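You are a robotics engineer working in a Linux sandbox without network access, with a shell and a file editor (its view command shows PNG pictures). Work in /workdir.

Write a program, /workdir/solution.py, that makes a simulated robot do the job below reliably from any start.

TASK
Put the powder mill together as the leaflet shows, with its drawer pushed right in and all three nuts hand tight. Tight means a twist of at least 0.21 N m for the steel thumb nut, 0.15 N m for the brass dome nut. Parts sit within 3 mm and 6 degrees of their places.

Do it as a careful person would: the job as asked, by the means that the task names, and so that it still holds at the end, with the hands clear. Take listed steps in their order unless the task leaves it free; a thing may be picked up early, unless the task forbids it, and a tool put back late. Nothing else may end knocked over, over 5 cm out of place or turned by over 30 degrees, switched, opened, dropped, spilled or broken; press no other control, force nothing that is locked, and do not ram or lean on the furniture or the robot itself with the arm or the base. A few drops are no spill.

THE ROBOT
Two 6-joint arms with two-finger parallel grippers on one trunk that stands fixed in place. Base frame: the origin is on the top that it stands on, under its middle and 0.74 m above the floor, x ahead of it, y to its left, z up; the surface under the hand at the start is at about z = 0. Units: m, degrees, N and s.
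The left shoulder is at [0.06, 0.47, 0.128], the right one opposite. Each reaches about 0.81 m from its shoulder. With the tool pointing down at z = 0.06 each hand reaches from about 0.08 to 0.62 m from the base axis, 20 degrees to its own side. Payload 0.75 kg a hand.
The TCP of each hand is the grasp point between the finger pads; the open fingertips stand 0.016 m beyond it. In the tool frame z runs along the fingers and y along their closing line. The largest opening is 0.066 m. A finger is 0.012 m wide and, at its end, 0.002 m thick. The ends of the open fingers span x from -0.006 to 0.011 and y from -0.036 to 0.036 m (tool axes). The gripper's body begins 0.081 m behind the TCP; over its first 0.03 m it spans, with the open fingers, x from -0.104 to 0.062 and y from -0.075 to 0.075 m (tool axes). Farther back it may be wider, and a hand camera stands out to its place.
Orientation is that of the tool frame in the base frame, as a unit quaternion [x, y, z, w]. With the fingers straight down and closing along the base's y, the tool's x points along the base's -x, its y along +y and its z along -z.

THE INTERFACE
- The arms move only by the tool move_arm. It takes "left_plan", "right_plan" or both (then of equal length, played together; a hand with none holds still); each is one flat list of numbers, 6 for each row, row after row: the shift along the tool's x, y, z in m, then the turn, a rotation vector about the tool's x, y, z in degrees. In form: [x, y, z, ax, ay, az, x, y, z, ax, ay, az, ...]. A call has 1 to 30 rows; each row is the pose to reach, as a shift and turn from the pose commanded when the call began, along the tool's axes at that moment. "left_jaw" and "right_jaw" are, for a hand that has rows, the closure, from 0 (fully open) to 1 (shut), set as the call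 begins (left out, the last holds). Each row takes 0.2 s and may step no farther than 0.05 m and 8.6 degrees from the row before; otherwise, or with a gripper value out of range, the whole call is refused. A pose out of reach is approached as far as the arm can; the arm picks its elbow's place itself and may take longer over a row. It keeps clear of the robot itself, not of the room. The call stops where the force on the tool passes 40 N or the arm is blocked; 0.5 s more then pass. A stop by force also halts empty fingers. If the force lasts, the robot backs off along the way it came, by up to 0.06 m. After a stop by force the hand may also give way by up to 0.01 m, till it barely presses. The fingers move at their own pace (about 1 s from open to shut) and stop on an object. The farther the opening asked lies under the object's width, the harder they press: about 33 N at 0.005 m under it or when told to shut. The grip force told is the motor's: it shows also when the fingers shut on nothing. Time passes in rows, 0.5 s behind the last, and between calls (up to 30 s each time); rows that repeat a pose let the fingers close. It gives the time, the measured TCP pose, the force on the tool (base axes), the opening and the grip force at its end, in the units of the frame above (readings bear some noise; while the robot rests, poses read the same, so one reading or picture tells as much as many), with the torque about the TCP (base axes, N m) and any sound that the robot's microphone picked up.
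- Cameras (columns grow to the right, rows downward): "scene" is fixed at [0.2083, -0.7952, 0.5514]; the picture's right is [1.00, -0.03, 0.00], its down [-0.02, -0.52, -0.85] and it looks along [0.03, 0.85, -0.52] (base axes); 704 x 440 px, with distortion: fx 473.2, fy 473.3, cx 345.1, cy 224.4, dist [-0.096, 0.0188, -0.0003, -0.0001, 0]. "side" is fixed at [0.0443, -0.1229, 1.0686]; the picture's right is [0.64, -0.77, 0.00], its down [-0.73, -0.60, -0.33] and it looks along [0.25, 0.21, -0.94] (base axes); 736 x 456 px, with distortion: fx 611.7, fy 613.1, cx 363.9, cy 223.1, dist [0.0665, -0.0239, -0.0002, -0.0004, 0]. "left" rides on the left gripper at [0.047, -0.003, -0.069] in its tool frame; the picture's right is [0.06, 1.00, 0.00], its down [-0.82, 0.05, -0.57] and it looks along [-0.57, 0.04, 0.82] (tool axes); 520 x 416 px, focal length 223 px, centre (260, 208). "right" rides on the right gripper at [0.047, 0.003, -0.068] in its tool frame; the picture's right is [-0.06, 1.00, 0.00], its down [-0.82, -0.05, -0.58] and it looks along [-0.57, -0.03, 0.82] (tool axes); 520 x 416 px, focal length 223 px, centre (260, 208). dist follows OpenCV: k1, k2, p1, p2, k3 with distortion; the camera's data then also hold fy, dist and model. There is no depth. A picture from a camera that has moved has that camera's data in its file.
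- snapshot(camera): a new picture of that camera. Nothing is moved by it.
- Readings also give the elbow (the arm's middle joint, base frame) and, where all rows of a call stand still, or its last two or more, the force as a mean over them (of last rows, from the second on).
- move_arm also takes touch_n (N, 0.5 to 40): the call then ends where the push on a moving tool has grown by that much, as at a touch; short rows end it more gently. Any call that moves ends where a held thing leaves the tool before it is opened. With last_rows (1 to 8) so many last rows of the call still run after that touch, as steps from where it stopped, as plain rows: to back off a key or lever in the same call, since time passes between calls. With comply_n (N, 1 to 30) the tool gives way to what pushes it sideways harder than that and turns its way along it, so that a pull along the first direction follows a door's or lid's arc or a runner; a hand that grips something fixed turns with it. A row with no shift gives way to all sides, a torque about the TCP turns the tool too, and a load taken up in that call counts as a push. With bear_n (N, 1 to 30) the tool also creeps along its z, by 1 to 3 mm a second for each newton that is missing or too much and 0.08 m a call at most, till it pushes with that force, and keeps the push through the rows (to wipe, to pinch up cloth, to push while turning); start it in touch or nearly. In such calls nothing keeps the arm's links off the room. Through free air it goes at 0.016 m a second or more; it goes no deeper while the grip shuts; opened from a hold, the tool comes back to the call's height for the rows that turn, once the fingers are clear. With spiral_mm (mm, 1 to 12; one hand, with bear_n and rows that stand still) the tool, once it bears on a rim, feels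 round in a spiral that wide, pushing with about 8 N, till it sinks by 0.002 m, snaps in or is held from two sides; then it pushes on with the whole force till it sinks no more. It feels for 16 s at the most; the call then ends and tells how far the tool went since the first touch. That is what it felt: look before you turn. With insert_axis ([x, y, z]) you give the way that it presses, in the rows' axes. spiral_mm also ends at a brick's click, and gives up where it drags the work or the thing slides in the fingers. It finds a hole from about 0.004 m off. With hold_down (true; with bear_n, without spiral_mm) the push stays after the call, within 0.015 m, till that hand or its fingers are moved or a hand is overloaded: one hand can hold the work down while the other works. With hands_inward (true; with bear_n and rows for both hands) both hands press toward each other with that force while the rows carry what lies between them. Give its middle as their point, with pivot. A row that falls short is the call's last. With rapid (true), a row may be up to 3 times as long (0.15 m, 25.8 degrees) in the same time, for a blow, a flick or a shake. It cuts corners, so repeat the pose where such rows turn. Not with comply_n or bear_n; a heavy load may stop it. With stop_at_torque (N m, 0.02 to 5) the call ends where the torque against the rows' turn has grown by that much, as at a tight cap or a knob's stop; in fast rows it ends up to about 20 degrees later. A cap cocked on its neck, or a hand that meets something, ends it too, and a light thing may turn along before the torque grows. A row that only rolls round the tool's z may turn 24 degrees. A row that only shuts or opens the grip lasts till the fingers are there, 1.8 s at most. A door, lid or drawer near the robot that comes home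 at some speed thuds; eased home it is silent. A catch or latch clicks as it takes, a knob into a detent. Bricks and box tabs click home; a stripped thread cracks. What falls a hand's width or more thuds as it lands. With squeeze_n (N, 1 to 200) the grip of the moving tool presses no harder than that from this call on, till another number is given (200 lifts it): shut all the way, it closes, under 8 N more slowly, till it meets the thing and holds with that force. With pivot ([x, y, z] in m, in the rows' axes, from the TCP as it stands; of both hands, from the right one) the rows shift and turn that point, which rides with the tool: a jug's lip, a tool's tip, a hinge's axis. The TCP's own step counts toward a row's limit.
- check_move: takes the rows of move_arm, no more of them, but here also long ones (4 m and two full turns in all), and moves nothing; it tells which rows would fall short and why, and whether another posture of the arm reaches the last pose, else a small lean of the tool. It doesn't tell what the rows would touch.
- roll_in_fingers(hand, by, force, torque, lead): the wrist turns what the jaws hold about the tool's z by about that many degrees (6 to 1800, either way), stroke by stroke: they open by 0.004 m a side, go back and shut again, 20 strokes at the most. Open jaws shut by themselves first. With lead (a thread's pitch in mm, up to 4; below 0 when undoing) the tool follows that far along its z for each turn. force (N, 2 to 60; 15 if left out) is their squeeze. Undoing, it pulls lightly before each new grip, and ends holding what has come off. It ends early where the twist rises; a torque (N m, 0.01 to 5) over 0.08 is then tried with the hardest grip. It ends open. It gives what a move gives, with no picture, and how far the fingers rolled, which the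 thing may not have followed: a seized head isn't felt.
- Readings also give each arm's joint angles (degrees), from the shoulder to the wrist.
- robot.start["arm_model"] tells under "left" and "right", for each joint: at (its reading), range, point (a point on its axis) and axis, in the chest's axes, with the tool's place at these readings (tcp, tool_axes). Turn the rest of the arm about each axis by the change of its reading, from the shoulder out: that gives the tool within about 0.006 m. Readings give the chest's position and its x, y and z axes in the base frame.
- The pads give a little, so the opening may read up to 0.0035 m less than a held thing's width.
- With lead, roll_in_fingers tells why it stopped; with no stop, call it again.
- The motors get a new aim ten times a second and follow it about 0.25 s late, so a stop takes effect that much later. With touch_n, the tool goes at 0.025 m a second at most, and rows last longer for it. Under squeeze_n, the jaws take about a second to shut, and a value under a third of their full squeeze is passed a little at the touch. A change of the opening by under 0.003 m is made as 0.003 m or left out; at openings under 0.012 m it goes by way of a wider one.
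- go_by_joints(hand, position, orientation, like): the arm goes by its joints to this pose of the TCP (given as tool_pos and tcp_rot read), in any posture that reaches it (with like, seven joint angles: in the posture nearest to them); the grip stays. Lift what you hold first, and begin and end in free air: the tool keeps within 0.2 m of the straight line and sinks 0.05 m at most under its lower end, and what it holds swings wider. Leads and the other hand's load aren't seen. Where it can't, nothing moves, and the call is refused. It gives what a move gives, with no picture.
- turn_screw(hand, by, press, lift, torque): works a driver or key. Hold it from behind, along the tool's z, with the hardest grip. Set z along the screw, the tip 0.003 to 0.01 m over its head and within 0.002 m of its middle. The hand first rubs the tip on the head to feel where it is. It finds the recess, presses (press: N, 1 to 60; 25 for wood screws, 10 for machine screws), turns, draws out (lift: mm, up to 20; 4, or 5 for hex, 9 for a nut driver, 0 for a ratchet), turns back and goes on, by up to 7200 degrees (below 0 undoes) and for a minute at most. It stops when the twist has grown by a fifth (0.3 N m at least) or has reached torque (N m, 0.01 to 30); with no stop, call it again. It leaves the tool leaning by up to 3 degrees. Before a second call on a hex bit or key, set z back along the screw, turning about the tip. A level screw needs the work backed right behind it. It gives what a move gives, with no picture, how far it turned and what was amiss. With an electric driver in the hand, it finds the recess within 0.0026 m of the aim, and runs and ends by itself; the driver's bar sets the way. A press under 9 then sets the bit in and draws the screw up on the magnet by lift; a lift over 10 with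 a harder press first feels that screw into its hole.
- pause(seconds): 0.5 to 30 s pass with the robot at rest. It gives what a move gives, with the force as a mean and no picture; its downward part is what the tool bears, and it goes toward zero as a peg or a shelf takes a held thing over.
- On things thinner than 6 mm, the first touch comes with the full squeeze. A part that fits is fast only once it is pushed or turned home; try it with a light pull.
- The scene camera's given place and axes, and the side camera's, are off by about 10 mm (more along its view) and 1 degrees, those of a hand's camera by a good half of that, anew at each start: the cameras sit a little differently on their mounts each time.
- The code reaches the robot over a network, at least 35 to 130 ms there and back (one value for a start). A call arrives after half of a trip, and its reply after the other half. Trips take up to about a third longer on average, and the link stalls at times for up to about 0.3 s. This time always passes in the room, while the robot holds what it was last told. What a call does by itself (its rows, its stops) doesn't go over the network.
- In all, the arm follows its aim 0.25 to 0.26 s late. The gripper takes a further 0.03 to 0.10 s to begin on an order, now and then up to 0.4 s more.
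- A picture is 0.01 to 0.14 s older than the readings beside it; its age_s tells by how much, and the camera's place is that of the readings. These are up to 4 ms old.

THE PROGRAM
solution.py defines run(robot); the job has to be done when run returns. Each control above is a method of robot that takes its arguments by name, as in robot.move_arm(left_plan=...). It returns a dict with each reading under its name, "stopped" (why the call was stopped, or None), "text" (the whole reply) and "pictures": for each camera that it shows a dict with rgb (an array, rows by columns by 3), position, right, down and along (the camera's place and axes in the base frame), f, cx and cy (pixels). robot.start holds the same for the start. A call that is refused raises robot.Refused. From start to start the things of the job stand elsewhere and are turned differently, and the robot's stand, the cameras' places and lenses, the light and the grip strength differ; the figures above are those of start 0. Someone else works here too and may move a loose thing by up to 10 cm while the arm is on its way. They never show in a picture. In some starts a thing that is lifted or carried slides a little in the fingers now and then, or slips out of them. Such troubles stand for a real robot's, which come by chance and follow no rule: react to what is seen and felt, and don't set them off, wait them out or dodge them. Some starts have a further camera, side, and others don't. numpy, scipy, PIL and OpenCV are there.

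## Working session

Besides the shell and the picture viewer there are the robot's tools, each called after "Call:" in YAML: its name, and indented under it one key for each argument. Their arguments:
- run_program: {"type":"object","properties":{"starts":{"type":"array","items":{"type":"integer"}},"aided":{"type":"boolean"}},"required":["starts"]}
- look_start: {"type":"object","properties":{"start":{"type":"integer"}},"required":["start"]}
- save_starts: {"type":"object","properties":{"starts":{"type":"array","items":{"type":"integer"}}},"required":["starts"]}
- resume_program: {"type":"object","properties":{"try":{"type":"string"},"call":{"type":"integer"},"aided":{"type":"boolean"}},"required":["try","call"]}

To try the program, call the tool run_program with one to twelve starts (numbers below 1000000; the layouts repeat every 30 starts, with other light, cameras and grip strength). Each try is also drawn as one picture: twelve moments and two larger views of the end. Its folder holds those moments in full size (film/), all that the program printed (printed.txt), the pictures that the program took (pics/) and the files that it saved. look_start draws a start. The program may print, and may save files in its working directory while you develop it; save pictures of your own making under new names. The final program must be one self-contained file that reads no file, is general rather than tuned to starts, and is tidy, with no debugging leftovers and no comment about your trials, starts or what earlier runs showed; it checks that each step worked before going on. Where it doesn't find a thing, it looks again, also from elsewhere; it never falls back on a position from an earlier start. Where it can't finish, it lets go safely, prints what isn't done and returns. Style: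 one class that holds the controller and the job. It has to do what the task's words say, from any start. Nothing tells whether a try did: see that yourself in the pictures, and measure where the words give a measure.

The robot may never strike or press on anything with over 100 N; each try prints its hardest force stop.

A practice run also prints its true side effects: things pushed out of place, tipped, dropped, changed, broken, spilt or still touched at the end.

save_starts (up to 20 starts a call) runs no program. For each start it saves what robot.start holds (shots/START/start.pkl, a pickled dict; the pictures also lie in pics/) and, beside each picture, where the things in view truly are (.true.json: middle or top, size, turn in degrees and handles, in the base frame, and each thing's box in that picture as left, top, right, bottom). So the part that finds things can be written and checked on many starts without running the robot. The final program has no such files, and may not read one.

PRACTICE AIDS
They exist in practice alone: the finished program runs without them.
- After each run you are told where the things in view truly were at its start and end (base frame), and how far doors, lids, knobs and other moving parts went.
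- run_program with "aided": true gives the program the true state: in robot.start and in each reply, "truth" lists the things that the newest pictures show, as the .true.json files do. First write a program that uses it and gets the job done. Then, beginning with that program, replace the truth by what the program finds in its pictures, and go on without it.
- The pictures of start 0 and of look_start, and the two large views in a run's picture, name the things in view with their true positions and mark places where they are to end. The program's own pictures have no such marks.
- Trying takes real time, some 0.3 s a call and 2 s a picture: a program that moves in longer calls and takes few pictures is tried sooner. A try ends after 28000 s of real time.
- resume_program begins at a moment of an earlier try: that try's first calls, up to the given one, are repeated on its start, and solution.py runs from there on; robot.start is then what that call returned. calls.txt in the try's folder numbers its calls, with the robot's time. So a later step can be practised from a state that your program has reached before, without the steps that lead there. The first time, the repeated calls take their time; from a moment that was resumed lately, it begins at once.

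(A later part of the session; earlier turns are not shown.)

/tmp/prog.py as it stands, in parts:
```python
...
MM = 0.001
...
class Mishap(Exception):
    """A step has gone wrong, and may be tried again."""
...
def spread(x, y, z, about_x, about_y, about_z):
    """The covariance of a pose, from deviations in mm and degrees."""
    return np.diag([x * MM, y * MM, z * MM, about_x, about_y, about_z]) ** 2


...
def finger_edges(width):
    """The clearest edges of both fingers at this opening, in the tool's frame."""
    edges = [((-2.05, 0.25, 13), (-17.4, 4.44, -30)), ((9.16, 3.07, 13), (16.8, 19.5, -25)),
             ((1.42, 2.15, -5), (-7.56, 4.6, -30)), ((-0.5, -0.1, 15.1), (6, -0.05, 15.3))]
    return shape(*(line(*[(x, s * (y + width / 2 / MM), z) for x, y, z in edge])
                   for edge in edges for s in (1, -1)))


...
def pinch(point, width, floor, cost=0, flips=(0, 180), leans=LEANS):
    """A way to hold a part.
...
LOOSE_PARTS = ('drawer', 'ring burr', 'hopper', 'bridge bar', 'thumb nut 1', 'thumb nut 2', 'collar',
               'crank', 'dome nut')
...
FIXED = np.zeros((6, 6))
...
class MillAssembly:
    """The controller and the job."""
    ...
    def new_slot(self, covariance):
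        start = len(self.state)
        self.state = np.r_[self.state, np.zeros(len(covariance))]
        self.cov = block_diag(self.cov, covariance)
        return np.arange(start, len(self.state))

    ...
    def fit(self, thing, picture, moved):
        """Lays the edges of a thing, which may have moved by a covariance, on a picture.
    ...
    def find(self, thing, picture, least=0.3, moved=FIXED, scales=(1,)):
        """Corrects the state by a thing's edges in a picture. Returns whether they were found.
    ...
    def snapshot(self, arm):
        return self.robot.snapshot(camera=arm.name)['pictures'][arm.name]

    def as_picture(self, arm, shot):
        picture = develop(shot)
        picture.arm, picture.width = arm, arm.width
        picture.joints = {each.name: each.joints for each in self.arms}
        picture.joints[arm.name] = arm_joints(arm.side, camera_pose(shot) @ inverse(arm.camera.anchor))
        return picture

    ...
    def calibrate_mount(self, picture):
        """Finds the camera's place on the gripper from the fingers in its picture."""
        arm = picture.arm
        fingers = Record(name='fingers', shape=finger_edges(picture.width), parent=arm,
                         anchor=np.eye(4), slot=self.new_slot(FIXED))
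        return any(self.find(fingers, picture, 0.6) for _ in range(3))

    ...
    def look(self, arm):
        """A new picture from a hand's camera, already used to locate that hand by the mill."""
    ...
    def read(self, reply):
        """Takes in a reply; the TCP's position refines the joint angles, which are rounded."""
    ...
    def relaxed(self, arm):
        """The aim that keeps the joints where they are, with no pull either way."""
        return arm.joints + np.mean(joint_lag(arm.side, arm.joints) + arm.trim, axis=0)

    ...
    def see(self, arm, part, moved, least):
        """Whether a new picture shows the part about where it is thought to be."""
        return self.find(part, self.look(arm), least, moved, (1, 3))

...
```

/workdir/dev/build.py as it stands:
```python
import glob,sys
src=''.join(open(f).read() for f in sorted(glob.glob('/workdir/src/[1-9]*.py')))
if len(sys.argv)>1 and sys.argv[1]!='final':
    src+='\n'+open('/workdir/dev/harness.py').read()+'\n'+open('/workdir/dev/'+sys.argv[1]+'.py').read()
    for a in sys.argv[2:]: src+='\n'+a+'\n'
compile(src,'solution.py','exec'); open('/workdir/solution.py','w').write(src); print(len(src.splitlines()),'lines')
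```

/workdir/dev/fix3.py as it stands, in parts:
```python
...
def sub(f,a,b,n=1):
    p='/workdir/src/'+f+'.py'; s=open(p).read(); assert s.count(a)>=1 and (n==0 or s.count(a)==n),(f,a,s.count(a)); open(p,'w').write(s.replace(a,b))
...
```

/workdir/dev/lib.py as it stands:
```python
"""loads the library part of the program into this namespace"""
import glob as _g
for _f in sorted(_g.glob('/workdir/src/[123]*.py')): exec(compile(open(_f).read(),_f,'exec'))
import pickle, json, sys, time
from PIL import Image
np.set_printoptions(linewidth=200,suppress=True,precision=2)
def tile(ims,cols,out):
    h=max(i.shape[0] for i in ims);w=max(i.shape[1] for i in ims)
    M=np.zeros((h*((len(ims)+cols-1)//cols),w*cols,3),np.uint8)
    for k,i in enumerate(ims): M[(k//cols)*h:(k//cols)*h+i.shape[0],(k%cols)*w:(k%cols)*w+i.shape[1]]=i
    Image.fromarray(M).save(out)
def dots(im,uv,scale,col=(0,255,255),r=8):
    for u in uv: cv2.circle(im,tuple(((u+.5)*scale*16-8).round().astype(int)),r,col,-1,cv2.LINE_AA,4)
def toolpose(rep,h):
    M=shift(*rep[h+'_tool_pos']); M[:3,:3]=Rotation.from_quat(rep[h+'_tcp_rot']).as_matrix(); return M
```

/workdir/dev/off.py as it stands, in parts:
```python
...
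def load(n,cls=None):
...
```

```bash
cd /workdir; cat dev/harness.py dev/fix3.py dev/off.py; ls dev runs | head -150; nproc; free -g
```

```text
import pickle, os, time, traceback
from PIL import Image
np.set_printoptions(linewidth=200,suppress=True,precision=2)
U=np.array([1000,1000,1000,1,1,1.])
RESUME=None; VERBOSE=1; OVERLAY=True; MAXCALLS=1100; UNTIL=99; import sys
class Spy:
    def __init__(s,robot,n=0): s.r=robot; s.n=n; s.start=robot.start; s.Refused=robot.Refused; s.truth=robot.start.get('truth'); s.last=robot.start; s.wall={}; s.seen={}
    def __getattr__(s,k):
        f=getattr(s.r,k)
        def call(**a):
            s.n+=1
            if s.n>MAXCALLS: raise SystemExit('too many calls')
            t0=time.time(); rep=f(**a); w=s.wall.setdefault(k,[0,0]); w[0]+=1; w[1]+=time.time()-t0
            if rep.get('truth'): s.truth=rep['truth']
            if 't' in rep: s.last=rep
            extra={x:v for x,v in rep.items() if not x.startswith(('left_','right_','chest','stopped in','stops so far')) and x not in('text','pictures','truth','t','taken') and 'allow a turn' not in x and v is not None}
            if extra: print(f'  #{s.n} {k}',str(extra)[:200])
            return rep
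        return call
NAMES={'powder drawer':'drawer','ring burr':'ring burr','burr spindle':'spindle','brass hopper':'hopper','green bridge bar':'bridge bar','cream spacer collar':'collar','red crank':'crank','steel thumb nut':'thumb nut','brass dome nut':'dome nut'}
def truepose(t):
    k=NAMES[t['name']]; x,y=t['centre'][:2]; z=t['foot_top_z'][0]; yaw=t['yaw']
    if k=='drawer': return shift(x,y,z)@turn('z',yaw+90)@shift(x=.0087)
    if k=='crank': return shift(x,y,z)@turn('z',yaw)@shift(x=-.0367)
    return shift(x,y,z)@turn('z',yaw)
class Dev(MillAssembly):
    def __init__(s,robot):
        if RESUME:
            d=pickle.load(open(RESUME,'rb')); n=d.pop('n'); s.__dict__.update(d); s.robot=Spy(robot,n)
            for t in s.things.values():
                if t.kind in SHAPES: t.shape=SHAPES[t.kind]
        else: super().__init__(Spy(robot))
        s.pic=None
    def checkpoint(s,tag):
        d={k:v for k,v in s.__dict__.items() if k not in('robot','pic')}; d['n']=s.robot.n
        sh={n:t.shape for n,t in s.things.items()}
        for t in s.things.values():
            if t.kind in SHAPES: t.shape=None
        pickle.dump(d,open(f'ck_{tag}.pkl','wb'))
        for n,t in s.things.items(): t.shape=sh[n]
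        print(f'== checkpoint {tag} call {s.robot.n} t={s.robot.last["t"]}',flush=True)
    def fit(s,thing,picture,moved):
        r=super().fit(thing,picture,moved); s.fits.append(r.agreement); return r
    fits=[]
    def find(s,thing,picture,*a,**k):
        p0=inverse(s.pose(picture.arm.camera,picture))@s.pose(thing,picture); s.fits=[]
        r=super().find(thing,picture,*a,**k)
        d=untwist(inverse(p0)@inverse(s.pose(picture.arm.camera,picture))@s.pose(thing,picture))*U
        if max(s.fits)>-1 and (thing.name!='mill' or not r or np.abs(d).max()>2):
            print(f'  #{getattr(picture,"n",s.robot.n)} fit {thing.name} {r} a={np.round(s.fits,2)} d={np.round(d,1)}')
        return r
    def look(s,arm):
        s.flush(); s.pic=super().look(arm); s.pic.n=s.robot.n; return s.pic
    def send(s,*a,**k):
        s.flush(); return super().send(*a,**k)
    def flush(s):
        p,s.pic=s.pic,None
        if p is None or not OVERLAY: return
        C=inverse(s.pose(p.arm.camera,p)); sc=[(t.shape,C@s.pose(t,p)) for t in s.things.values()]
        os.makedirs('ov',exist_ok=True)
        E=[project(p,apply(M,visible_edges(p,sh,M,sc[:k]+sc[k+1:])[0])) for k,(sh,M) in enumerate(sc)]
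        pickle.dump(dict(rgb=p.rgb,free=np.packbits(p.free),focal=p.focal,edges=np.vstack([np.empty((0,2))]+E),poses={n:(t.kind,M) for (n,t),(_,M) in zip(s.things.items(),sc)},cam=inverse(C),tool=s.pose(p.arm,p),joints=p.joints[p.arm.name],arm=p.arm.name,width=p.width,truth=s.robot.truth),open(f'ov/{p.n:04d}.pkl','wb'))
    def report(s):
        for a in s.arms: print(a.name,'base',s.state[a.slot[:6]]*U,'off',s.state[a.slot[6:12]],'eye',s.state[a.camera.slot]*U,'trim',a.trim)
    def truth(s,kind):
        for t in s.robot.truth or []:
            if NAMES.get(t["name"])==kind and (kind!="thumb nut" or t["centre"][2]>.012):
                m=inverse(s.pose(s.things['mill'])) if 'mill' in s.things else np.eye(4)
                print('  truth',kind,'mill frame',np.round(apply(m,np.array(t['centre']))*1000,1),'z',t['foot_top_z'],'yaw',round(t['yaw']-heading(inverse(m)),1),'tilt',t['tilt'])
def guarded(d,f):
    out=sys.stdout; sys.stdout=open('log.txt','w',buffering=1); t0=time.time(); c0=time.process_time()
    try: f(d)
    except (Exception,SystemExit): traceback.print_exc(file=sys.stdout); print('!! crashed',traceback.format_exc().splitlines()[-1])
    d.flush(); print('!! calls',d.robot.n,'steps',getattr(d,'done',0),f'wall {time.time()-t0:.0f} cpu {time.process_time()-c0:.0f}',{k:(v[0],round(v[1])) for k,v in d.robot.wall.items()})
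    sys.stdout.close(); sys.stdout=out
    print(*[l[3:130] for l in open('log.txt').read().splitlines() if l.startswith('!!')][-7:],sep='\n')
import re
def sub(f,a,b,n=1):
    p='/workdir/src/'+f+'.py'; s=open(p).read(); assert s.count(a)>=1 and (n==0 or s.count(a)==n),(f,a,s.count(a)); open(p,'w').write(s.replace(a,b))
if __name__=='__main__':
  sub('10_head','JOINT_PLAY = np.array([0.17, 0.8, 0.48, 0.22, 0.22, 0.2])\n','''JOINT_LAG = np.array([[-0.2, -1.95, -0.7, -0.22, -0.27, -0.2], [0.2, -0.2, 0.05, 0.22, 0.12, 0.2]])
LAG_CHANGE = np.array([[0.2, 0.9, 0.4, 0.25, 0.3, 0.2], [0.2, 0.35, 0.35, 0.25, 0.3, 0.2]])
''')
  sub('10_head','PAD = shift(x=3 * MM, z=9 * MM)\n','PAD = shift(x=3 * MM, z=9 * MM)\nPALM = np.array([-0.009, 0, -0.079])\n')
  sub('10_head','''def in_range(joints):
    return bool(np.all((joints > JOINT_RANGE[:, 0]) & (joints < JOINT_RANGE[:, 1])))
''','''def reachable(side, joints):
    """Whether the joints are in their ranges and keep the palm off the trunk and the arm's foot."""
    if np.any((joints < JOINT_RANGE[:, 0]) | (joints > JOINT_RANGE[:, 1])):
        return False
    body = np.array([[0, 0, 0.098], [*shoulder(side)[:2], 0.036]])
    return all(np.linalg.norm(apply(arm_links(side, joints)[2], PALM) - body, axis=1) > [0.125, 0.205])


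def joints_toward(place_of, joints, goal, shares, slack):
    """Joint angles that take place_of(joints) close to a goal nearby, each turning by its share."""
    here = place_of(joints)
    slopes = np.transpose([place_of(joints + step) - here for step in np.diag(shares)])
    return joints + shares * (slopes.T @ inverse(slopes @ slopes.T + np.eye(3) * slack ** 2) @ (goal - here))
''')
  sub('40_state',"sag=np.zeros(6), play=JOINT_PLAY)","lag=JOINT_LAG, watcher=None)")
  sub('40_state','''        picture.free = cv2.erode(picture.free''','''        other = self.other(picture.arm)
        to_camera = inverse(self.pose(camera, picture)) @ self.pose(other, picture)
        for hull in [*(finger_hull(other.width, side, (0, 95)) for side in (1, -1)), GRIPPER_BODY]:
            blank(picture.free, picture, apply(to_camera, hull))
        picture.free = cv2.erode(picture.free''')
  sub('40_state','def mask_fingers(self, picture):\n','def mask_hands(self, picture):\n        """Blanks in a picture the fingers beside its camera, and the other hand."""\n')
  sub('40_state','self.mask_fingers(','self.mask_hands(')
  sub('20_shapes',"DOORWAY = ","GRIPPER_BODY = np.array(list(itertools.product((-104, 62), (-75, 75), (-135, -76)))) * MM\nDOORWAY = ")
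  sub('50_motion','''        for arm in self.arms:
            tool = shift(*reply[arm.name + '_tool_pos'])
            tool[:3, :3] = Rotation.from_quat(reply[arm.name + '_tcp_rot']).as_matrix()
            arm.joints = arm_joints(arm.side, tool)
''','''        """Takes in a reply; the TCP's position refines the joint angles, which are rounded."""
        for arm in self.arms:
            arm.joints = joints_toward(
                lambda joints: arm_links(arm.side, joints)[2][:3, 3], np.delete(reply[arm.name + '_joint angles'], 2),
                reply[arm.name + '_tool_pos'], np.full(6, 0.03), 0.12 * MM)
''')
  sub('50_motion',"arm.sag + way * arm.play, lag)","np.where(way < 0, *arm.lag), lag)")
  sub('50_motion','''            short = (last - arm.joints) * (way != 0)
            arm.sag = arm.sag + 0.35 * short
            arm.play = np.clip(arm.play + 0.25 * short * way * (np.abs(last - start) > 0.7), 0.05, 2.5)
''','''            short = (last - arm.joints) * [way < 0, way > 0]
            arm.lag = np.clip(arm.lag + 0.45 * short, JOINT_LAG - LAG_CHANGE, JOINT_LAG + LAG_CHANGE)
''')
  sub('50_motion','''        here = apply(self.pose(arm), point)
        way = apply(goal, point) - here
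        slopes = FINE_JOINTS * np.transpose([apply(self.tool(arm, arm.joints + step), point) - here
                                             for step in np.eye(6)])
        joints = arm.joints + FINE_JOINTS * (slopes.T @ inverse(slopes @ slopes.T + np.eye(3) * (0.4 * MM) ** 2) @ way)
''','''        way = apply(goal, point) - apply(self.pose(arm), point)
        joints = joints_toward(lambda joints: apply(self.tool(arm, joints), point), arm.joints,
                               apply(goal, point), FINE_JOINTS, 0.4 * MM)
''')
  sub('50_motion',"arm.sag","arm.lag.mean(0)",2)
  sub('60_plan',"if in_range(arm_joints(arm.side, tool)):","if reachable(arm.side, arm_joints(arm.side, tool)):")
  sub('60_plan',"if not (in_range(low) and in_range(high)) or np.abs(high - low).max() > 60:","if np.abs(high - low).max() > 60 or not (reachable(arm.side, high) and reachable(arm.side, low)):")
  sub('60_plan','''        """All the ways to hold a part by these pinches."""
        return [Record(arm=arm, hold=hold, grasp=grasp_pose(hold, flip, lean), cost=hold.cost + abs(lean) / 20)
''','''        """All the ways to hold a part by these pinches; after mishaps, chance has a say in their cost."""
        return [Record(arm=arm, hold=hold, grasp=grasp_pose(hold, flip, lean),
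                       cost=hold.cost + abs(lean) / 20 + self.random.uniform(0, max(0, self.mishaps - 1)))
''')
  sub('40_state',"        self.things = {}\n","        self.things = {}\n        self.mishaps = 0\n")
  sub('80_job','''        for again in range(5):
            try:
                if again:
''','''        for self.mishaps in range(5):
            try:
                if self.mishaps:
''')
  sub('36_parts',"pinch((0, 0, 119), 10, 100)","pinch((0, 0, 119), 10, 113)")
  sub('36_parts',"NUDGES = ","LOOKOUT = shift(x=0.16, z=0.2) @ turn('y', -95)\nNUDGES = ")
  sub('70_handle','''    def check_load(self, arm, slip=1.0):
        """Finds the load between the fingers, where it may have slid or swung."""
        slid = spread_of(inverse(PAD) @ self.held(arm), spread(0.7, 0.1, 0.7, 0.4, 2, 0.4))
        self.find(arm.load, self.look(arm), 0.3, slid, (slip, 3, 7))
''','''    def check_load(self, arm):
        """Finds the load between the fingers, where it may have slid or swung."""
        slid = spread_of(inverse(PAD) @ self.held(arm), spread(0.7, 0.1, 0.7, 0.4, 2, 0.4))
        if arm.watcher and self.find(arm.load, self.look(arm.watcher), 0.4, slid, (0.5, 2, 7)):
            self.find(arm.load, self.look(arm), 0.4)
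        else:
            self.find(arm.load, self.look(arm), 0.3, slid, (0.5, 2, 7))

    def post_watcher(self, arm):
        """Brings the other hand's camera to where it sees the load swing, if it can get there."""
        watcher, reliefs = self.other(arm), grown(self.relief(hand=arm))
        posts = [shift(*self.pose(arm.load)[:2, 3]) @ turn('z', watcher.side * angle) @ LOOKOUT
                 for angle in range(50, 170, 10)]
        costs = [self.effort(watcher, post, 0, reliefs, gripper_points(OPENING))
                 - 4 * abs(post[:3, 2] @ self.pose(arm)[:3, 1]) for post in posts]
        if min(costs) < np.inf:
            self.travel(watcher, posts[np.argmin(costs)], OPENING, alone=False)
            arm.watcher = watcher
''')
  sub('70_handle','''            self.slide(arm, shift(z=rise) @ self.pose(arm))
        self.check_load(arm)
''','''            self.slide(arm, shift(z=rise) @ self.pose(arm))
        if part.kind != 'spindle':
            self.check_load(arm)
''')
  sub('70_handle','''0.012) @ seat()))
        self.check_load(arm)
''','''0.012) @ seat()))
        arm.watcher = None
        if arm.load.kind == 'spindle':
            self.post_watcher(arm)
        self.check_load(arm)
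''')
  sub('70_handle',"self.check_load(arm, 0.5)","self.check_load(arm)")
  sub('70_handle',"arm.load, arm.grip, arm.hold = part, arm.width, hold","arm.load, arm.grip, arm.hold, arm.watcher = part, arm.width, hold, None")
  sub('70_handle',"way=-UP, push=4 * MM","way=-UP, push=5 * MM")
  sub('70_handle',"max(push, 4.5 * MM):\n            goal = max(goal - 5 * MM, -push)","max(push, 5.5 * MM):\n            goal = max(goal - 4 * MM, -push)")
  sub('70_handle','''    def lower(self, arm, seat, tries=NUDGES):
        """Lowers the load on to its seat; where it catches, backs off and tries a little aside."""
        for aside in tries:
            left = self.press(arm, seat() @ aside)
            self.check_load(arm)
            if min(left, self.offset(arm.load, seat())[2]) < 2.5 * MM:
                return
            self.slide(arm, self.carry(arm, seat() @ aside @ shift(z=left + 4 * MM)), free=False)
            self.check_load(arm)
''','''    def lower(self, arm, seat, tries=NUDGES, near=2.5 * MM):
        """Lowers the load on to its seat; where it catches, backs off and tries a little aside."""
        left = None
        for aside in tries:
            if left is not None:
                self.slide(arm, shift(z=4 * MM) @ self.pose(arm), free=False)
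                self.check_load(arm)
                self.line_up(arm, lambda: seat() @ aside @ shift(z=left + 4 * MM))
            left = self.press(arm, seat() @ aside)
            self.check_load(arm)
            left = min(left, self.offset(arm.load, seat())[2])
            if left < near:
                return
''')
  sub('70_handle',"self.lower(arm, lambda: spot)","self.lower(arm, lambda: spot, near=8 * MM)")
  sub('80_job',"self.confirm(grip.arm, part, place)","self.confirm(grip.arm.watcher or grip.arm, part, place)")
  sub('80_job',"self.easiest(grip, spots, 0.04, reliefs, ajar)","self.easiest(grip, shift(z=5 * MM) @ spots, 0.04, reliefs, ajar)")
"""offline access to the whole program"""
import glob as _g
exec(compile(''.join(open(_f).read() for _f in sorted(_g.glob('/workdir/src/[1-9]*.py'))),'prog','exec'))
open('/tmp/prog.py','w').write(''.join(open(_f).read() for _f in sorted(_g.glob('/workdir/src/[1-9]*.py'))))
import pickle, json, sys, time
from PIL import Image
from lib import tile,dots
np.set_printoptions(linewidth=200,suppress=True,precision=2)
U=np.array([1000,1000,1000,1,1,1.])
LAY=pickle.load(open('/workdir/tmp/lay.pkl','rb'))
NAMES={'powder drawer':'drawer','ring burr':'ring burr','burr spindle':'spindle','brass hopper':'hopper','green bridge bar':'bridge bar','cream spacer collar':'collar','red crank':'crank','steel thumb nut':'thumb nut','brass dome nut':'dome nut'}
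def truepose(t):
    k=NAMES[t['name']]; x,y=t['centre'][:2]; z=t['foot_top_z'][0]; yaw=t['yaw']
    if k=='drawer': return shift(x,y,z)@turn('z',yaw+90)@shift(x=.0087)
    if k=='crank': return shift(x,y,z)@turn('z',yaw)@shift(x=-.0367)
    return shift(x,y,z)@turn('z',yaw)
def truemill(n):
    t=[t for t in LAY[n%30] if t['name']=='burr spindle'][0]
    return shift(*t['centre'][:2])@turn('z',t['yaw']+90)@shift(-.04,-.275)
STARTS=[120,135,140,142,148,129,143,123,141,149,138,130,144,132]
def load(n,cls=None):
    d=pickle.load(open(_g.glob(f'/workdir/runs/*_start{n}/survey.pkl')[-1],'rb'))
    st=dict(d['start']); st['pictures']={r['arm']:r['shot'] for r in d['rec'][:2]}
    s=(cls or MillAssembly)(Record(start=st)); pics=[]
    for r in d['rec']:
        a=[a for a in s.arms if a.name==r['arm']][0]
        for b in s.arms: b.joints=r['joints'][b.name]
        a.width=r['width']; pics.append(s.as_picture(a,r['shot']))
    for p in pics[:2]: assert s.calibrate_mount(p)
    for p in pics: s.mask_hands(p)
    return s,pics
dev:
__pycache__
base.py
build.py
cal0.py
chk0.py
cl0.py
close.py
col0.py
crop.py
ex2.py
fd0.py
fd1.py
fd2.py
fing.py
fing2.py
fitgeo.py
fitgeo2.py
fix1.py
fix2.py
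fix3.py
fix8.py
fr0.py
geo.py
harness.py
helpers.py
kerr.py
kin.py
kn0.py
kn1.py
lay.py
lens.py
lf.py
lf2.py
lg0.py
lg1.py
lg2.py
lg3.py
lib.py
mont.py
off.py
ov.py
ov2.py
ovs.py
pl0.py
pl1.py
pl2.py
plf.py
pole.py
pr0.py
pr1.py
pr2.py
pr3.py
pr4.py
pr5.py
pv0.py
pv1.py
rd0.py
reach.py
refine.py
rough.py
sag0.py
sag1.py
sag2.py
st0.py
sv.py
sv2.py
sv3.py
sv4.py
t1.py
t10.py
t11.py
t12.py
t13.py
t14.py
t15.py
t16.py
t2.py
t3.py
t4.py
t5.py
t6.py
t7.py
t8.py
t9.py
vis.py
zoom.py

runs:
003_start2
004_start2
005_start2
006_start2
007_start2
008_start2
009_start2
010_start2
011_start2
012_start2
013_start2
014_start2
015_start2
016_start2
017_start2
018_start2
019_start2
020_start2
021_start2
022_start120
022_start135
023_start123
023_start129
023_start130
023_start132
023_start138
023_start140
023_start141
023_start142
023_start143
023_start144
023_start148
023_start149
024_start30
024_start32
024_start35
024_start41
025_start30
025_start31
025_start32
025_start33
025_start34
025_start35
025_start36
025_start37
026_start30
026_start31
026_start32
026_start33
026_start34
026_start35
027_start30
027_start31
028_start30
028_start31
028_start34
028_start35
028_start36
028_start37
028_start38
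028_start39
2
               total        used        free      shared  buff/cache   available
Mem:               3           0           3           0           0           3
Swap:              0           0           0
```

View /workdir/start0/pics/000_scene.png

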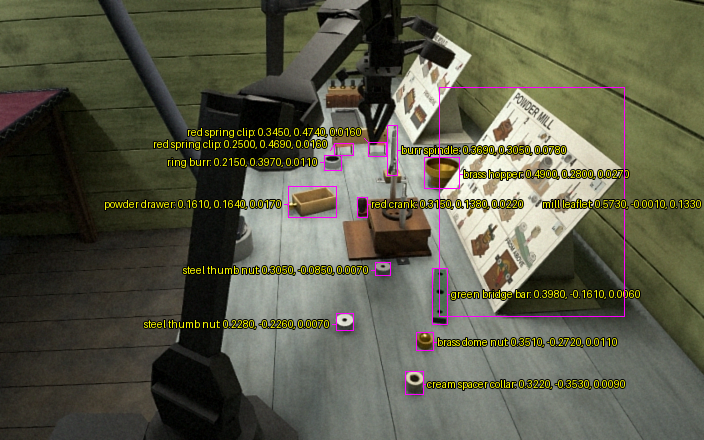

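```bash
cd /workdir/dev; cat > mt0.py <<'EOF'
exec(open('off.py').read())
import os
res={}
for n in sorted(int(x) for x in os.listdir('/workdir/shots') if x.isdigit()):
    st=pickle.load(open(f'/workdir/shots/{n}/start.pkl','rb'))
    for k in (0,1):
        s=MillAssembly(Record(start=st)); arm=s.arms[k]
        pic=s.as_picture(arm,st['pictures'][arm.name])
        fingers=Record(name='fingers',shape=finger_edges(pic.width),parent=arm,anchor=np.eye(4),slot=s.new_slot(FIXED))
        t0=time.time()
        fits=[s.fit(fingers,pic,FIXED) for _ in range(12)]
        a=np.array([f.agreement for f in fits]); b=fits[a.argmax()]
        good=sum(f.agreement>0 and np.abs((f.state-b.state)[arm.camera.slot][:3]).max()<.0015 for f in fits)
        print(n,arm.name,'best %.2f'%a.max(),'good',good,'others',np.sort(a)[::-1][good:good+2],b.state[arm.camera.slot]*U,'%.1fs'%(time.time()-t0))
        res[n,k]=b.state[arm.camera.slot]*U
R=np.array(list(res.values())); print(R.mean(0),R.std(0),np.abs(R).max(0))
EOF
python mt0.py > /tmp/mt0.txt; awk '$6<9 || $4<0.72' /tmp/mt0.txt; tail -1 /tmp/mt0.txt; wc -l /tmp/mt0.txt
```

```text
[ 0.13  0.73 -0.64  0.07  0.   -0.01] [3.7  3.35 7.12 0.28 0.34 0.35] [13.9   8.35 21.65  0.95  0.82  1.09]
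[ 0.13  0.73 -0.64  0.07  0.   -0.01] [3.7  3.35 7.12 0.28 0.34 0.35] [13.9   8.35 21.65  0.95  0.82  1.09]
101 /tmp/mt0.txt
```

```bash
cd /workdir/dev; grep -E '^(43|0|1) ' /tmp/mt0.txt; awk '$6<12' /tmp/mt0.txt | head -30; grep -n "fingers" ../runs/031_start43/log.txt | head
```

```text
0 left best 0.89 good 12 others [] [ 1.71  1.87 -6.    0.65  0.22 -0.02] 1.0s
0 right best 0.83 good 12 others [] [-1.29  5.92  0.4  -0.35  0.36  0.39] 1.0s
1 left best 0.86 good 12 others [] [ 0.91  0.5   1.88  0.07  0.51 -0.08] 1.0s
1 right best 0.80 good 12 others [] [ -2.27  -2.65 -10.45  -0.08  -0.54   0.5 ] 1.0s
43 left best 0.89 good 12 others [] [ 1.86  3.18 -0.09  0.1   0.23 -1.09] 1.0s
43 right best 0.88 good 10 others [0.61 0.61] [13.9  -5.34 11.06 -0.4  -0.12 -0.17] 1.0s
2 right best 0.78 good 10 others [0.63 0.58] [-1.02  6.42 18.16 -0.23 -0.32  0.67] 1.0s
43 right best 0.88 good 10 others [0.61 0.61] [13.9  -5.34 11.06 -0.4  -0.12 -0.17] 1.0s
[ 0.13  0.73 -0.64  0.07  0.   -0.01] [3.7  3.35 7.12 0.28 0.34 0.35] [13.9   8.35 21.65  0.95  0.82  1.09]
2:  #2 fit fingers True a=[0.89] d=[ 2.3 -2.3  1.8 -0.4 -0.1  1. ]
3:  #4 fit fingers True a=[0.63] d=[ -1.5 -10.8   1.3   0.2   0.2   2. ]
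78:!! #102 push the drawer in: the fingers missed the drawer
79:push the drawer in: the fingers missed the drawer
96:!! #137 push the drawer in: the fingers missed the drawer
97:push the drawer in: the fingers missed the drawer
119:!! #174 push the drawer in: the drawer slipped out of the fingers
120:push the drawer in: the drawer slipped out of the fingers
133:!! #210 push the drawer in: the fingers missed the drawer
134:push the drawer in: the fingers missed the drawer
```

```bash
cd /workdir/dev; cp -r ../src ../tmp/src_031; cat > fix9.py <<'EOF'
from fix3 import sub
sub('40_state',"MOUNT_DOUBT = spread(4.5, 4.5, 9, 0.5, 0.5, 0.5)","MOUNT_DOUBT = spread(5.5, 5.5, 10, 0.5, 0.5, 0.5)")
sub('40_state',"""        return any(self.find(fingers, picture, 0.6) for _ in range(3))
""","""        best = max((self.fit(fingers, picture, FIXED) for _ in range(8)), key=lambda fit: fit.agreement)
        if best.agreement < 0.55:
            raise Mishap(f'the {arm.name} fingers are not seen')
        self.state, self.cov = best.state, best.cov
""")
sub('80_job',"""            if not self.calibrate_mount(self.as_picture(arm, self.snapshot(arm))):
                raise Mishap(f'the {arm.name} fingers are not seen')
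""","""            self.calibrate_mount(self.as_picture(arm, self.snapshot(arm)))
""")
sub('50_motion',"lag, way, aims = arm.aim - start, np.zeros(6), []","lag, way, aims = self.relaxed(arm) - start, np.zeros(6), []")
sub('50_motion',"if arm.load and arm.width < 0.6 * arm.grip:","if arm.load and arm.width < min(0.6 * arm.hold.width, arm.hold.width - 4.2 * MM):")
sub('36_parts',"pinch((0, 41.4, 46), 3.2, 39)","pinch((0, 41.4, 46), 4.5, 39)")
sub('70_handle',"arm.width < hold.width + 2 * MM:","arm.width < hold.width + 3 * MM:")
sub('70_handle',"arm.load, arm.grip, arm.hold, arm.watcher = part, arm.width, hold, None","arm.load, arm.hold, arm.watcher = part, hold, None")
EOF
python fix9.py; sed -i 's/    for p in pics\[:2\]: assert s.calibrate_mount(p)/    for p in pics[:2]: s.calibrate_mount(p)/' off.py
cd ../runs; grep -h -A12 "take hopper" 031_*/log.txt 028_*/log.txt | grep "taken w" | awk '{print $3}' | sort | uniq -c; grep -h "let go" 031_*/log.txt 028_*/log.txt | awk '{w=$NF; $NF=""; a[$0]=a[$0]" "w} END{for(k in a) print k, a[k]}'
```

```text
      1 0.0016
      1 0.0022
      2 0.003
      1 0.0031
      1 0.0032
      1 0.0033
      2 0.0038
      1 0.0039
      2 0.004
      2 0.0041
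      1 0.0045
      1 0.0046
      2 0.0047
      1 0.0048
      2 0.005
      2 0.0051
let go ring burr w   0.0439 0.0452 0.0446 0.0454 0.0451 0.0441 0.0452 0.0441 0.0439 0.0452 0.0439 0.0442 0.0454 0.0451 0.0451 0.0451 0.0441 0.0454 0.0453 0.0452 0.0452 0.0445 0.0445 0.0 0.0453 0.045 0.044 0.0451 0.0442 0.0451 0.0443 0.0454 0.045
let go dome nut w   0.0241 0.024 0.0239 0.0233 0.0239 0.0238 0.0236 0.0238 0.0235 0.0233 0.0238 0.0237 0.0238 0.0237 0.0236 0.0236 0.0235 0.024 0.0237
let go thumb nut 1 w   0.0264 0.0269 0.0266 0.0268 0.0268 0.0264 0.0263 0.0269 0.0263 0.0269 0.0262 0.0266 0.0265 0.0265 0.0267 0.0264 0.0265 0.0264 0.0264 0.0264 0.0 0.0269 0.0267 0.0267
let go crank w   0.0234 0.0233 0.0204 0.0233 0.0232 0.0232 0.0233 0.0233 0.0234 0.0 0.0233 0.0207 0.0234 0.0232 0.0235 0.0233 0.0233 0.0232 0.0232 0.0232 0.0232 0.0235 0.0232 0.0232 0.0203 0.0234 0.0232 0.0234
let go collar w   0.0227 0.0221 0.0221 0.0229 0.022 0.0221 0.0222 0.023 0.0223 0.0221 0.0222 0.0218 0.0225 0.0223 0.0223 0.0226 0.0226 0.023 0.023 0.022 0.0228 0.0221 0.0224 0.0225
===== let go #   286 783 283 213 267
let go thumb nut 2 w   0.0263 0.0266 0.0263 0.0268 0.0268 0.0268 0.0265 0.0263 0.0272 0.0268 0.0263 0.0268 0.0269 0.0261 0.0265 0.0264 0.0268 0.0262 0.0269 0.0262 0.0267 0.0267
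let go: the left arm fell short: out of   reach reach reach reach reach reach reach reach reach reach reach reach
let go spindle w   0.0096 0.0096 0.0095 0.0097 0.0097 0.0096 0.0097 0.0095 0.0098 0.0097 0.0096 0.0 0.0095 0.0097 0.0096 0.0097 0.0096 0.0096 0.0096 0.0048 0.0097 0.0096
let go drawer w   0.0547 0.0 0.0549 0.0165 0.0547 0.0166 0.0549 0.0166 0.0548 0.0165 0.0549 0.0165 0.0549 0.0165 0.055 0.0168 0.0547 0.0166 0.0549 0.0168 0.0548 0.0165 0.0548 0.0166 0.0548 0.0165 0.0547 0.0166 0.055 0.0166 0.0548 0.0165 0.0551 0.0166 0.055 0.0168 0.0549 0.0549 0.0164 0.0548 0.0166 0.0547 0.0165 0.0551 0.0166 0.0548 0.0165 0.0549 0.0165
let go hopper w   0.0042 0.0 0.0029 0.0031 0.0044 0.003 0.0038 0.0039 0.0043 0.0045 0.0044 0.0022 0.0033 0.0031 0.0032 0.0035 0.0035 0.0043 0.0028 0.003 0.0016 0.003 0.0033
let go bridge bar w   0.0218 0.0217 0.0216 0.0218 0.0218 0.0217 0.0217 0.0218 0.0218 0.0218 0.0218 0.0218 0.0218 0.0218 0.0216 0.0217 0.0219 0.0217 0.0218 0.0216 0.0214 0.0216 0.0216
```

```bash
cd /workdir/runs; for d in 031_*; do grep -A8 "take spindle" $d/log.txt | grep -E "fit spindle|taken" | cut -c1-150; done
```

```text
  #214 fit spindle True a=[0.5  0.48] d=[ 7.7 -0.3 -0.  -0.   0.  -0. ]
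  #218 fit spindle True a=[0.36 0.49] d=[ 4.9 -0.4  0.1  0.   0.   0. ]
  #252 fit spindle True a=[0.53 0.52] d=[-5.3 11.3 -0.2  0.  -0.1  0.1]
  #257 fit spindle True a=[0.5 0.5] d=[ 0.1  0.4 -0.2 -0.1 -0.1 -0. ]
  taken w 0.0107 true [ 40. 275.   8.] y-90 t0 est [ 39.9 276.4   7.5] y90 t0.0
  #265 fit spindle True a=[0.74] d=[-4.4  0.5 -0.6  0.1  2.   0. ]
  #266 fit spindle True a=[0.42] d=[-1.  -0.6 -0.1  0.2  0.2  0. ]
  #128 fit spindle True a=[0.68] d=[ 0.5  1.8 -0.   0.2  0.   0. ]
  #131 fit spindle True a=[0.64 0.64] d=[ 0.7  0.2  0.7 -0.2  0.  -0.1]
  taken w 0.0096 true [ 40. 275.   8.] y-90 t0 est [ 40.1 274.8   7.5] y-150 t0.0
  #140 fit spindle True a=[0.57 0.59 0.6 ] d=[-1.6 -0.   0.7 -0.5  0.  -0. ]
  #141 fit spindle True a=[0.72] d=[ 3.6 -1.9  0.2 -0.7 -1.1 -0. ]
  #156 fit spindle True a=[0.58 0.58] d=[-0.5 -0.2 -0.1 -0.  -0.   0. ]
  #159 fit spindle True a=[0.57 0.57] d=[ 0.4 -0.1  0.1  0.  -0.1 -0. ]
  taken w 0.0095 true [ 40. 275.   8.] y-90 t0 est [ 40.  274.9   7.5] y-30 t0.0
  #166 fit spindle True a=[0.78] d=[ 1.3  0.5  0.5 -0.1 -0.6  0. ]
  #167 fit spindle True a=[0.48] d=[-0.3  0.2 -0.2  0.3 -0.1 -0. ]
  #161 fit spindle True a=[0.48 0.49] d=[-0.4  0.2  0.2  0.  -0.   0. ]
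  #164 fit spindle True a=[0.5  0.51] d=[ 0.2  0.   0.1  0.  -0.   0. ]
  taken w 0.0097 true [ 40. 275.   8.] y-90 t0 est [ 39.6 275.6   7.5] y30 t0.0
  #173 fit spindle True a=[0.69] d=[-0.3 -0.3  0.9  0.3  0.1 -0. ]
  #174 fit spindle False a=[0.36] d=[ 0. -0.  0. -0.  0. -0.]
  #194 fit spindle True a=[0.69] d=[ 1.4 -1.4  0.5  0.1  0.   0. ]
  #196 fit spindle True a=[0.7] d=[-0.4  1.1  0.5  0.1  0.   0. ]
  taken w 0.0099 true [ 40. 275.   8.] y-88 t0 est [ 40.4 274.1   7.5] y-30 t0.0
  #204 fit spindle True a=[0.65 0.66 0.64] d=[-1.8 -1.2  1.2  0.7  0.6 -0. ]
  #205 fit spindle True a=[0.7] d=[ 0.   0.5  0.7 -0.5  0.2 -0. ]
  #319 fit spindle True a=[0.53 0.54] d=[ 0.7  0.4 -0.2  0.  -0.1 -0. ]
  #321 fit spindle True a=[0.56 0.55] d=[ 0.7 -0.4 -0.   0.  -0.  -0. ]
  taken w 0.0096 true [ 40. 275.   8.] y-91 t0 est [ 40.1 275.5   7.5] y-30 t0.0
  #329 fit spindle True a=[0.68] d=[ 1.6 -0.   0.4 -1.1 -0.4 -0. ]
  #330 fit spindle True a=[0.54] d=[-0.1 -0.7 -0.3  0.7 -0.3 -0. ]
  #138 fit spindle True a=[0.51 0.51] d=[ 0.1  0.5 -0.6 -0.1 -0.1  0. ]
  #140 fit spindle True a=[0.62 0.61] d=[-0.1 -0.7 -0.2  0.  -0.1 -0. ]
  taken w 0.0097 true [ 40.2 276.    8. ] y-90 t0 est [ 38.  275.8   7.5] y30 t0.0
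  #147 fit spindle True a=[0.62 0.62 0.63] d=[ 1.1 -0.2  0.   0.1  0.1 -0. ]
  #148 fit spindle True a=[0.5] d=[-0.3  0.3 -0.4 -0.  -0.3  0. ]
  #130 fit spindle True a=[0.74] d=[ 0.1  0.2  0.6  0.1 -0.1 -0. ]
  #132 fit spindle True a=[0.68] d=[-0.  -0.   0.4  0.1 -0.   0. ]
  taken w 0.0095 true [ 40. 275.   8.] y-90 t0 est [ 39.9 275.5   7.5] y-30 t0.0
  #140 fit spindle True a=[0.67] d=[0.9 0.5 1.1 0.4 0.3 0. ]
  #141 fit spindle True a=[0.52] d=[-0.6 -0.4 -0.2 -0.4 -0.3 -0. ]
  #156 fit spindle True a=[0.57 0.58] d=[-0.1 -0.1 -0.2 -0.  -0.1 -0. ]
  #158 fit spindle True a=[0.58 0.58] d=[ 0.7 -0.2  0.2  0.  -0.  -0. ]
  taken w 0.0098 true [ 39. 275.   8.] y-90 t0 est [ 39.9 274.5   7.5] y-30 t0.0
  #165 fit spindle True a=[0.72] d=[ 0.5  0.2  0.7 -0.8  0.1  0. ]
  #166 fit spindle True a=[0.56] d=[-0.1  0.3 -0.4  1.  -0.4 -0. ]
  #179 fit spindle True a=[0.59 0.59] d=[ 0.6 -0.4  0.1  0.  -0.  -0. ]
  #181 fit spindle True a=[0.59 0.6 ] d=[-0.2  0.2 -0.2  0.  -0.1 -0. ]
  taken w 0.0097 true [ 40.1 274.    8. ] y-90 t0 est [ 39.5 274.8   7.5] y-30 t0.0
  #188 fit spindle True a=[0.77] d=[ 3.3 -0.4  0.6 -1.1 -0.9 -0. ]
  #189 fit spindle True a=[0.47] d=[-0.2  0.5  0.6  1.2 -0.1 -0. ]
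  #153 fit spindle True a=[0.65 0.66] d=[-0.5  0.1  1.5 -0.1  0.3 -0. ]
  #159 fit spindle True a=[0.63 0.63] d=[-0.3  0.   0.6 -0.1  0.2 -0. ]
  taken w 0.0096 true [ 40. 275.   8.] y-90 t0 est [ 38.8 274.1   7.5] y-150 t0.0
  #167 fit spindle True a=[0.59 0.59 0.62] d=[-0.3 -1.  -0.2  0.2 -0.2 -0. ]
  #168 fit spindle True a=[0.54] d=[ 0.  -0.6  0.  -0.4  0.  -0. ]
```

```bash
cd /workdir/dev; cat > fix10.py <<'EOF'
from fix3 import sub
sub('50_motion',"arm.hold.width - 4.2 * MM","arm.hold.width - 4 * MM")
sub('70_handle',"""        for lift, error, least in ((above, 3, 0.38), (0, 0.6, 0.28)):
            if not self.see(arm, part, spread(error, error, 0, 0, 0, error * yaws), least):
""","""        for lift, error in ((above, 3 if part.name in LOOSE_PARTS else 1.2), (0, 0.4)):
            if not self.see(arm, part, spread(error, error, 0, 0, 0, error * yaws)):
""")
sub('70_handle',"def see(self, arm, part, moved, least):","def see(self, arm, part, moved):")
sub('70_handle',"self.look(arm), least, moved, (1, 3))","self.look(arm), 0.3, moved, (1, 3))")
sub('80_job',"spread(0.8, 0.8, 1, 1, 1, yaws), 0.3)","spread(0.8, 0.8, 1, 1, 1, yaws))")
EOF
python fix10.py; cd ../runs; grep -h -B6 "!!.*not where it was" 031_*/log.txt 028_*/log.txt 026_*/log.txt 025_*/log.txt| grep -E "fit|!!" | cut -c1-140; echo; for d in 031_* 028_*; do grep -A2 "^ take" $d/log.txt | grep -A0 "fit" | grep -v mill; done | grep -v '^--' | sed -E 's/.*fit ([a-z ]+)[12 ]*(True|False) a=\[ *([-0-9.]+).*/\1 \3/' | sort | awk '{w=$NF; $NF=""; if(c[$0]++<6) a[$0]=a[$0]" "w} END{for(k in a) print k, a[k]}'
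```

```text
  #639 fit mill True a=[0.87] d=[-2.2  0.  -1.7  0.1  0.2 -0.1]
  #643 fit mill True a=[0.64] d=[-2.   2.  -0.1  0.1  0.1  0.3]
  #656 fit crank False a=[0.14 0.21] d=[-0. -0.  0.  0.  0.  0.]
!! #656 put in the crank: the crank is not where it was
  #674 fit mill True a=[0.62] d=[-2.1 -1.3 -0.3 -0.1  0.1 -0.2]
  #676 fit mill True a=[0.67] d=[ 2.3  1.2 -0.6  0.1 -0.1  0.2]
  #684 fit mill True a=[0.59] d=[-3.  -0.5 -0.1 -0.   0.1 -0.2]
  #688 fit crank False a=[0.29 0.29] d=[ 0.  0. -0.  0.  0. -0.]
!! #688 put in the crank: the crank is not where it was
  #694 fit mill True a=[0.57] d=[ 0.8 -2.3  0.7 -0.2 -0.1 -0.1]
  #710 fit mill True a=[0.73] d=[ 2.3  0.6 -0.8  0.1 -0.   0.3]
  #720 fit crank False a=[0.3  0.29] d=[-0.  0.  0.  0. -0. -0.]
!! #720 put in the crank: the crank is not where it was
  #746 fit mill True a=[0.82] d=[-2.1 -0.4 -1.2  0.1  0.1 -0.3]
  #748 fit mill True a=[0.6] d=[-2.4 -0.  -0.5  0.   0.1 -0.2]
  #751 fit mill True a=[0.89] d=[-0.9 -2.8  2.1 -0.2 -0.2 -0.3]
  #751 fit crank False a=[0.2 0.2] d=[-0.  0. -0. -0.  0. -0.]
!! #751 put in the crank: the crank is not where it was
  #770 fit mill True a=[0.67] d=[-1.2  2.1  0.5  0.2  0.1  0.2]
  #783 fit crank False a=[0.29 0.29] d=[-0.  0. -0.  0.  0.  0.]
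!! #783 put in the crank: the crank is not where it was
  #210 fit spindle True a=[0.6  0.58] d=[ 0.1  0.2 -0.1 -0.2  0.1 -0. ]
  #214 fit hopper False a=[0.09 0.08] d=[ 0.  0. -0. -0. -0. -0.]
!! #214 put in the hopper: the hopper is not where it was
  #93 fit drawer True a=[0.62 0.62] d=[ 0.1 -0.3 -0.1  0.2 -0.5  0.6]
  #95 fit ring burr False a=[0.1 0.1] d=[ 0.  0.  0. -0. -0. -0.]
!! #95 put in the ring burr: the ring burr is not where it was
  #19 fit mill True a=[0.61] d=[-2.4  7.2 -6.7  1.2 -0.7 -1. ]
  #31 fit collar False a=[0.01 0.08] d=[ 0.  0. -0.  0. -0.  0.]
!! #31 start the drawer: the collar is not where it was
!! #131 put in the spindle: the spindle slipped out of the fingers
  #162 fit spindle False a=[0.23 0.23] d=[-0.  0. -0. -0.  0.  0.]
!! #162 put in the spindle: the spindle is not where it was
  #192 fit spindle False a=[0.44 0.53] d=[ 0.  0. -0.  0. -0. -0.]
!! #192 put in the spindle: the spindle is not where it was
  #222 fit spindle False a=[0.23 0.23] d=[ 0.  0.  0.  0. -0. -0.]
!! #222 put in the spindle: the spindle is not where it was
  #252 fit spindle False a=[0.24 0.22] d=[ 0. -0. -0. -0.  0.  0.]
!! #252 put in the spindle: the spindle is not where it was
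  #283 fit spindle False a=[0.24 0.23] d=[ 0. -0.  0. -0.  0. -0.]
!! #283 put in the spindle: the spindle is not where it was
  #51 fit collar True a=[0.66] d=[ 0.1  0.  -0.1 -0.   0.  -0. ]
  #55 fit drawer False a=[0.17 0.17] d=[ 0.  0.  0.  0. -0. -0.]
!! #55 start the drawer: the drawer is not where it was
  #192 fit spindle True a=[0.51 0.46] d=[-0.8 -0.2  0.2  0.1  0.   0. ]
  #198 fit spindle False a=[0.38 0.38] d=[ 0. -0.  0. -0.  0.  0.]
!! #198 put in the spindle: the spindle is not where it was
  #411 fit thumb nut 2 True a=[0.58 0.58] d=[-0.5 -0.2  0.1 -0.  -0.   0. ]
  #414 fit thumb nut 2 False a=[0.45 0.45] d=[-0.  0. -0.  0. -0.  0.]
!! #414 put in the thumb nut 2: the thumb nut 2 is not where it was
!! #144 put in the spindle: the spindle slipped out of the fingers
  #174 fit spindle False a=[0.26 0.27] d=[ 0.  0.  0.  0.  0. -0.]
!! #174 put in the spindle: the spindle is not where it was
  #204 fit spindle False a=[0.25 0.27] d=[-0.  0.  0. -0. -0.  0.]
!! #204 put in the spindle: the spindle is not where it was
  #234 fit spindle False a=[0.3  0.45] d=[ 0.  0.  0. -0.  0. -0.]
!! #234 put in the spindle: the spindle is not where it was
  #264 fit spindle False a=[0.4  0.48] d=[-0.  0. -0.  0.  0.  0.]
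!! #264 put in the spindle: the spindle is not where it was
  #52 fit hopper True a=[0.75] d=[-0.  -0.3  0.5 -0.5 -0.1 -0. ]
  #56 fit drawer False a=[0.07 0.09] d=[ 0.  0.  0.  0. -0. -0.]
!! #56 start the drawer: the drawer is not where it was
  #31 fit thumb nut 1 True a=[0.48 0.48] d=[-0.   0.2  0.  -0.  -0.  -0. ]
  #37 fit thumb nut 1 False a=[0.35 0.35] d=[-0. -0.  0. -0. -0. -0.]
!! #37 start the drawer: the thumb nut 1 is not where it was
  #559 fit collar True a=[0.78] d=[ 0.2  0.8  0.5  0.  -0.   0. ]
  #561 fit crank False a=[0.15 0.15] d=[ 0.  0.  0. -0. -0.  0.]
!! #561 put in the crank: the crank is not where it was
  #320 fit spindle False a=[0.11 0.14] d=[-0.  0. -0. -0.  0.  0.]
!! #320 put in the spindle: the spindle is not where it was
  #349 fit spindle False a=[0.14 0.14] d=[-0.  0. -0. -0.  0. -0.]
!! #349 put in the spindle: the spindle is not where it was
  #19 fit mill True a=[0.64] d=[-5.9  3.5 -1.3  0.2  1.1  0.5]
  #31 fit collar False a=[-0.   0.1] d=[ 0.  0. -0. -0.  0.  0.]
!! #31 start the drawer: the collar is not where it was
  #325 fit spindle False a=[0.07 0.1  0.07] d=[ 0.  0. -0. -0.  0.  0.]
  #355 fit spindle False a=[0.25 0.25] d=[0. 0. 0. 0. 0. 0.]
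!! #355 put in the spindle: the spindle is not where it was

bridge bar   0.55 0.58 0.58 0.59 0.59 0.59
thumb nut   0.45 0.47 0.48 0.49 0.52 0.54
crank   0.14 0.2 0.29 0.29 0.3 0.58
drawer   0.07 0.17 0.6 0.6 0.62 0.65
dome nut   0.61 0.68 0.7 0.71 0.72 0.74
spindle   0.23 0.23 0.24 0.24 0.25 0.26
collar   0.01 0.8 0.81 0.81 0.82 0.82
hopper   0.09 0.72 0.8 0.81 0.81 0.81
ring burr   0.1 0.66 0.68 0.68 0.7 0.7
```

```bash
cd /workdir/dev; cat > fix11.py <<'EOF'
from fix3 import sub
sub('70_handle',"""        for lift, error in ((above, 3 if part.name in LOOSE_PARTS else 1.2), (0, 0.4)):
            if not self.see(arm, part, spread(error, error, 0, 0, 0, error * yaws)):
""","""        for lift, error, least in ((above, 3 if part.name in LOOSE_PARTS else 1.2, 0.35), (0, 0.5, 0.28)):
            if not self.see(arm, part, spread(error, error, 0, 0, 0, error * yaws), least):
""")
sub('70_handle',"def see(self, arm, part, moved):","def see(self, arm, part, moved, least):")
sub('70_handle',"self.look(arm), 0.3, moved, (1, 3))","self.look(arm), least, moved, (1, 3))")
sub('80_job',"spread(0.8, 0.8, 1, 1, 1, yaws))","spread(0.8, 0.8, 1, 1, 1, yaws), 0.3)")
EOF
python fix11.py; python build.py t12 "MAXCALLS=1200"; df -h /workdir | tail -1
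```

```text
1969 lines
/dev/vda        252G  7.8G   74G  10% /
```

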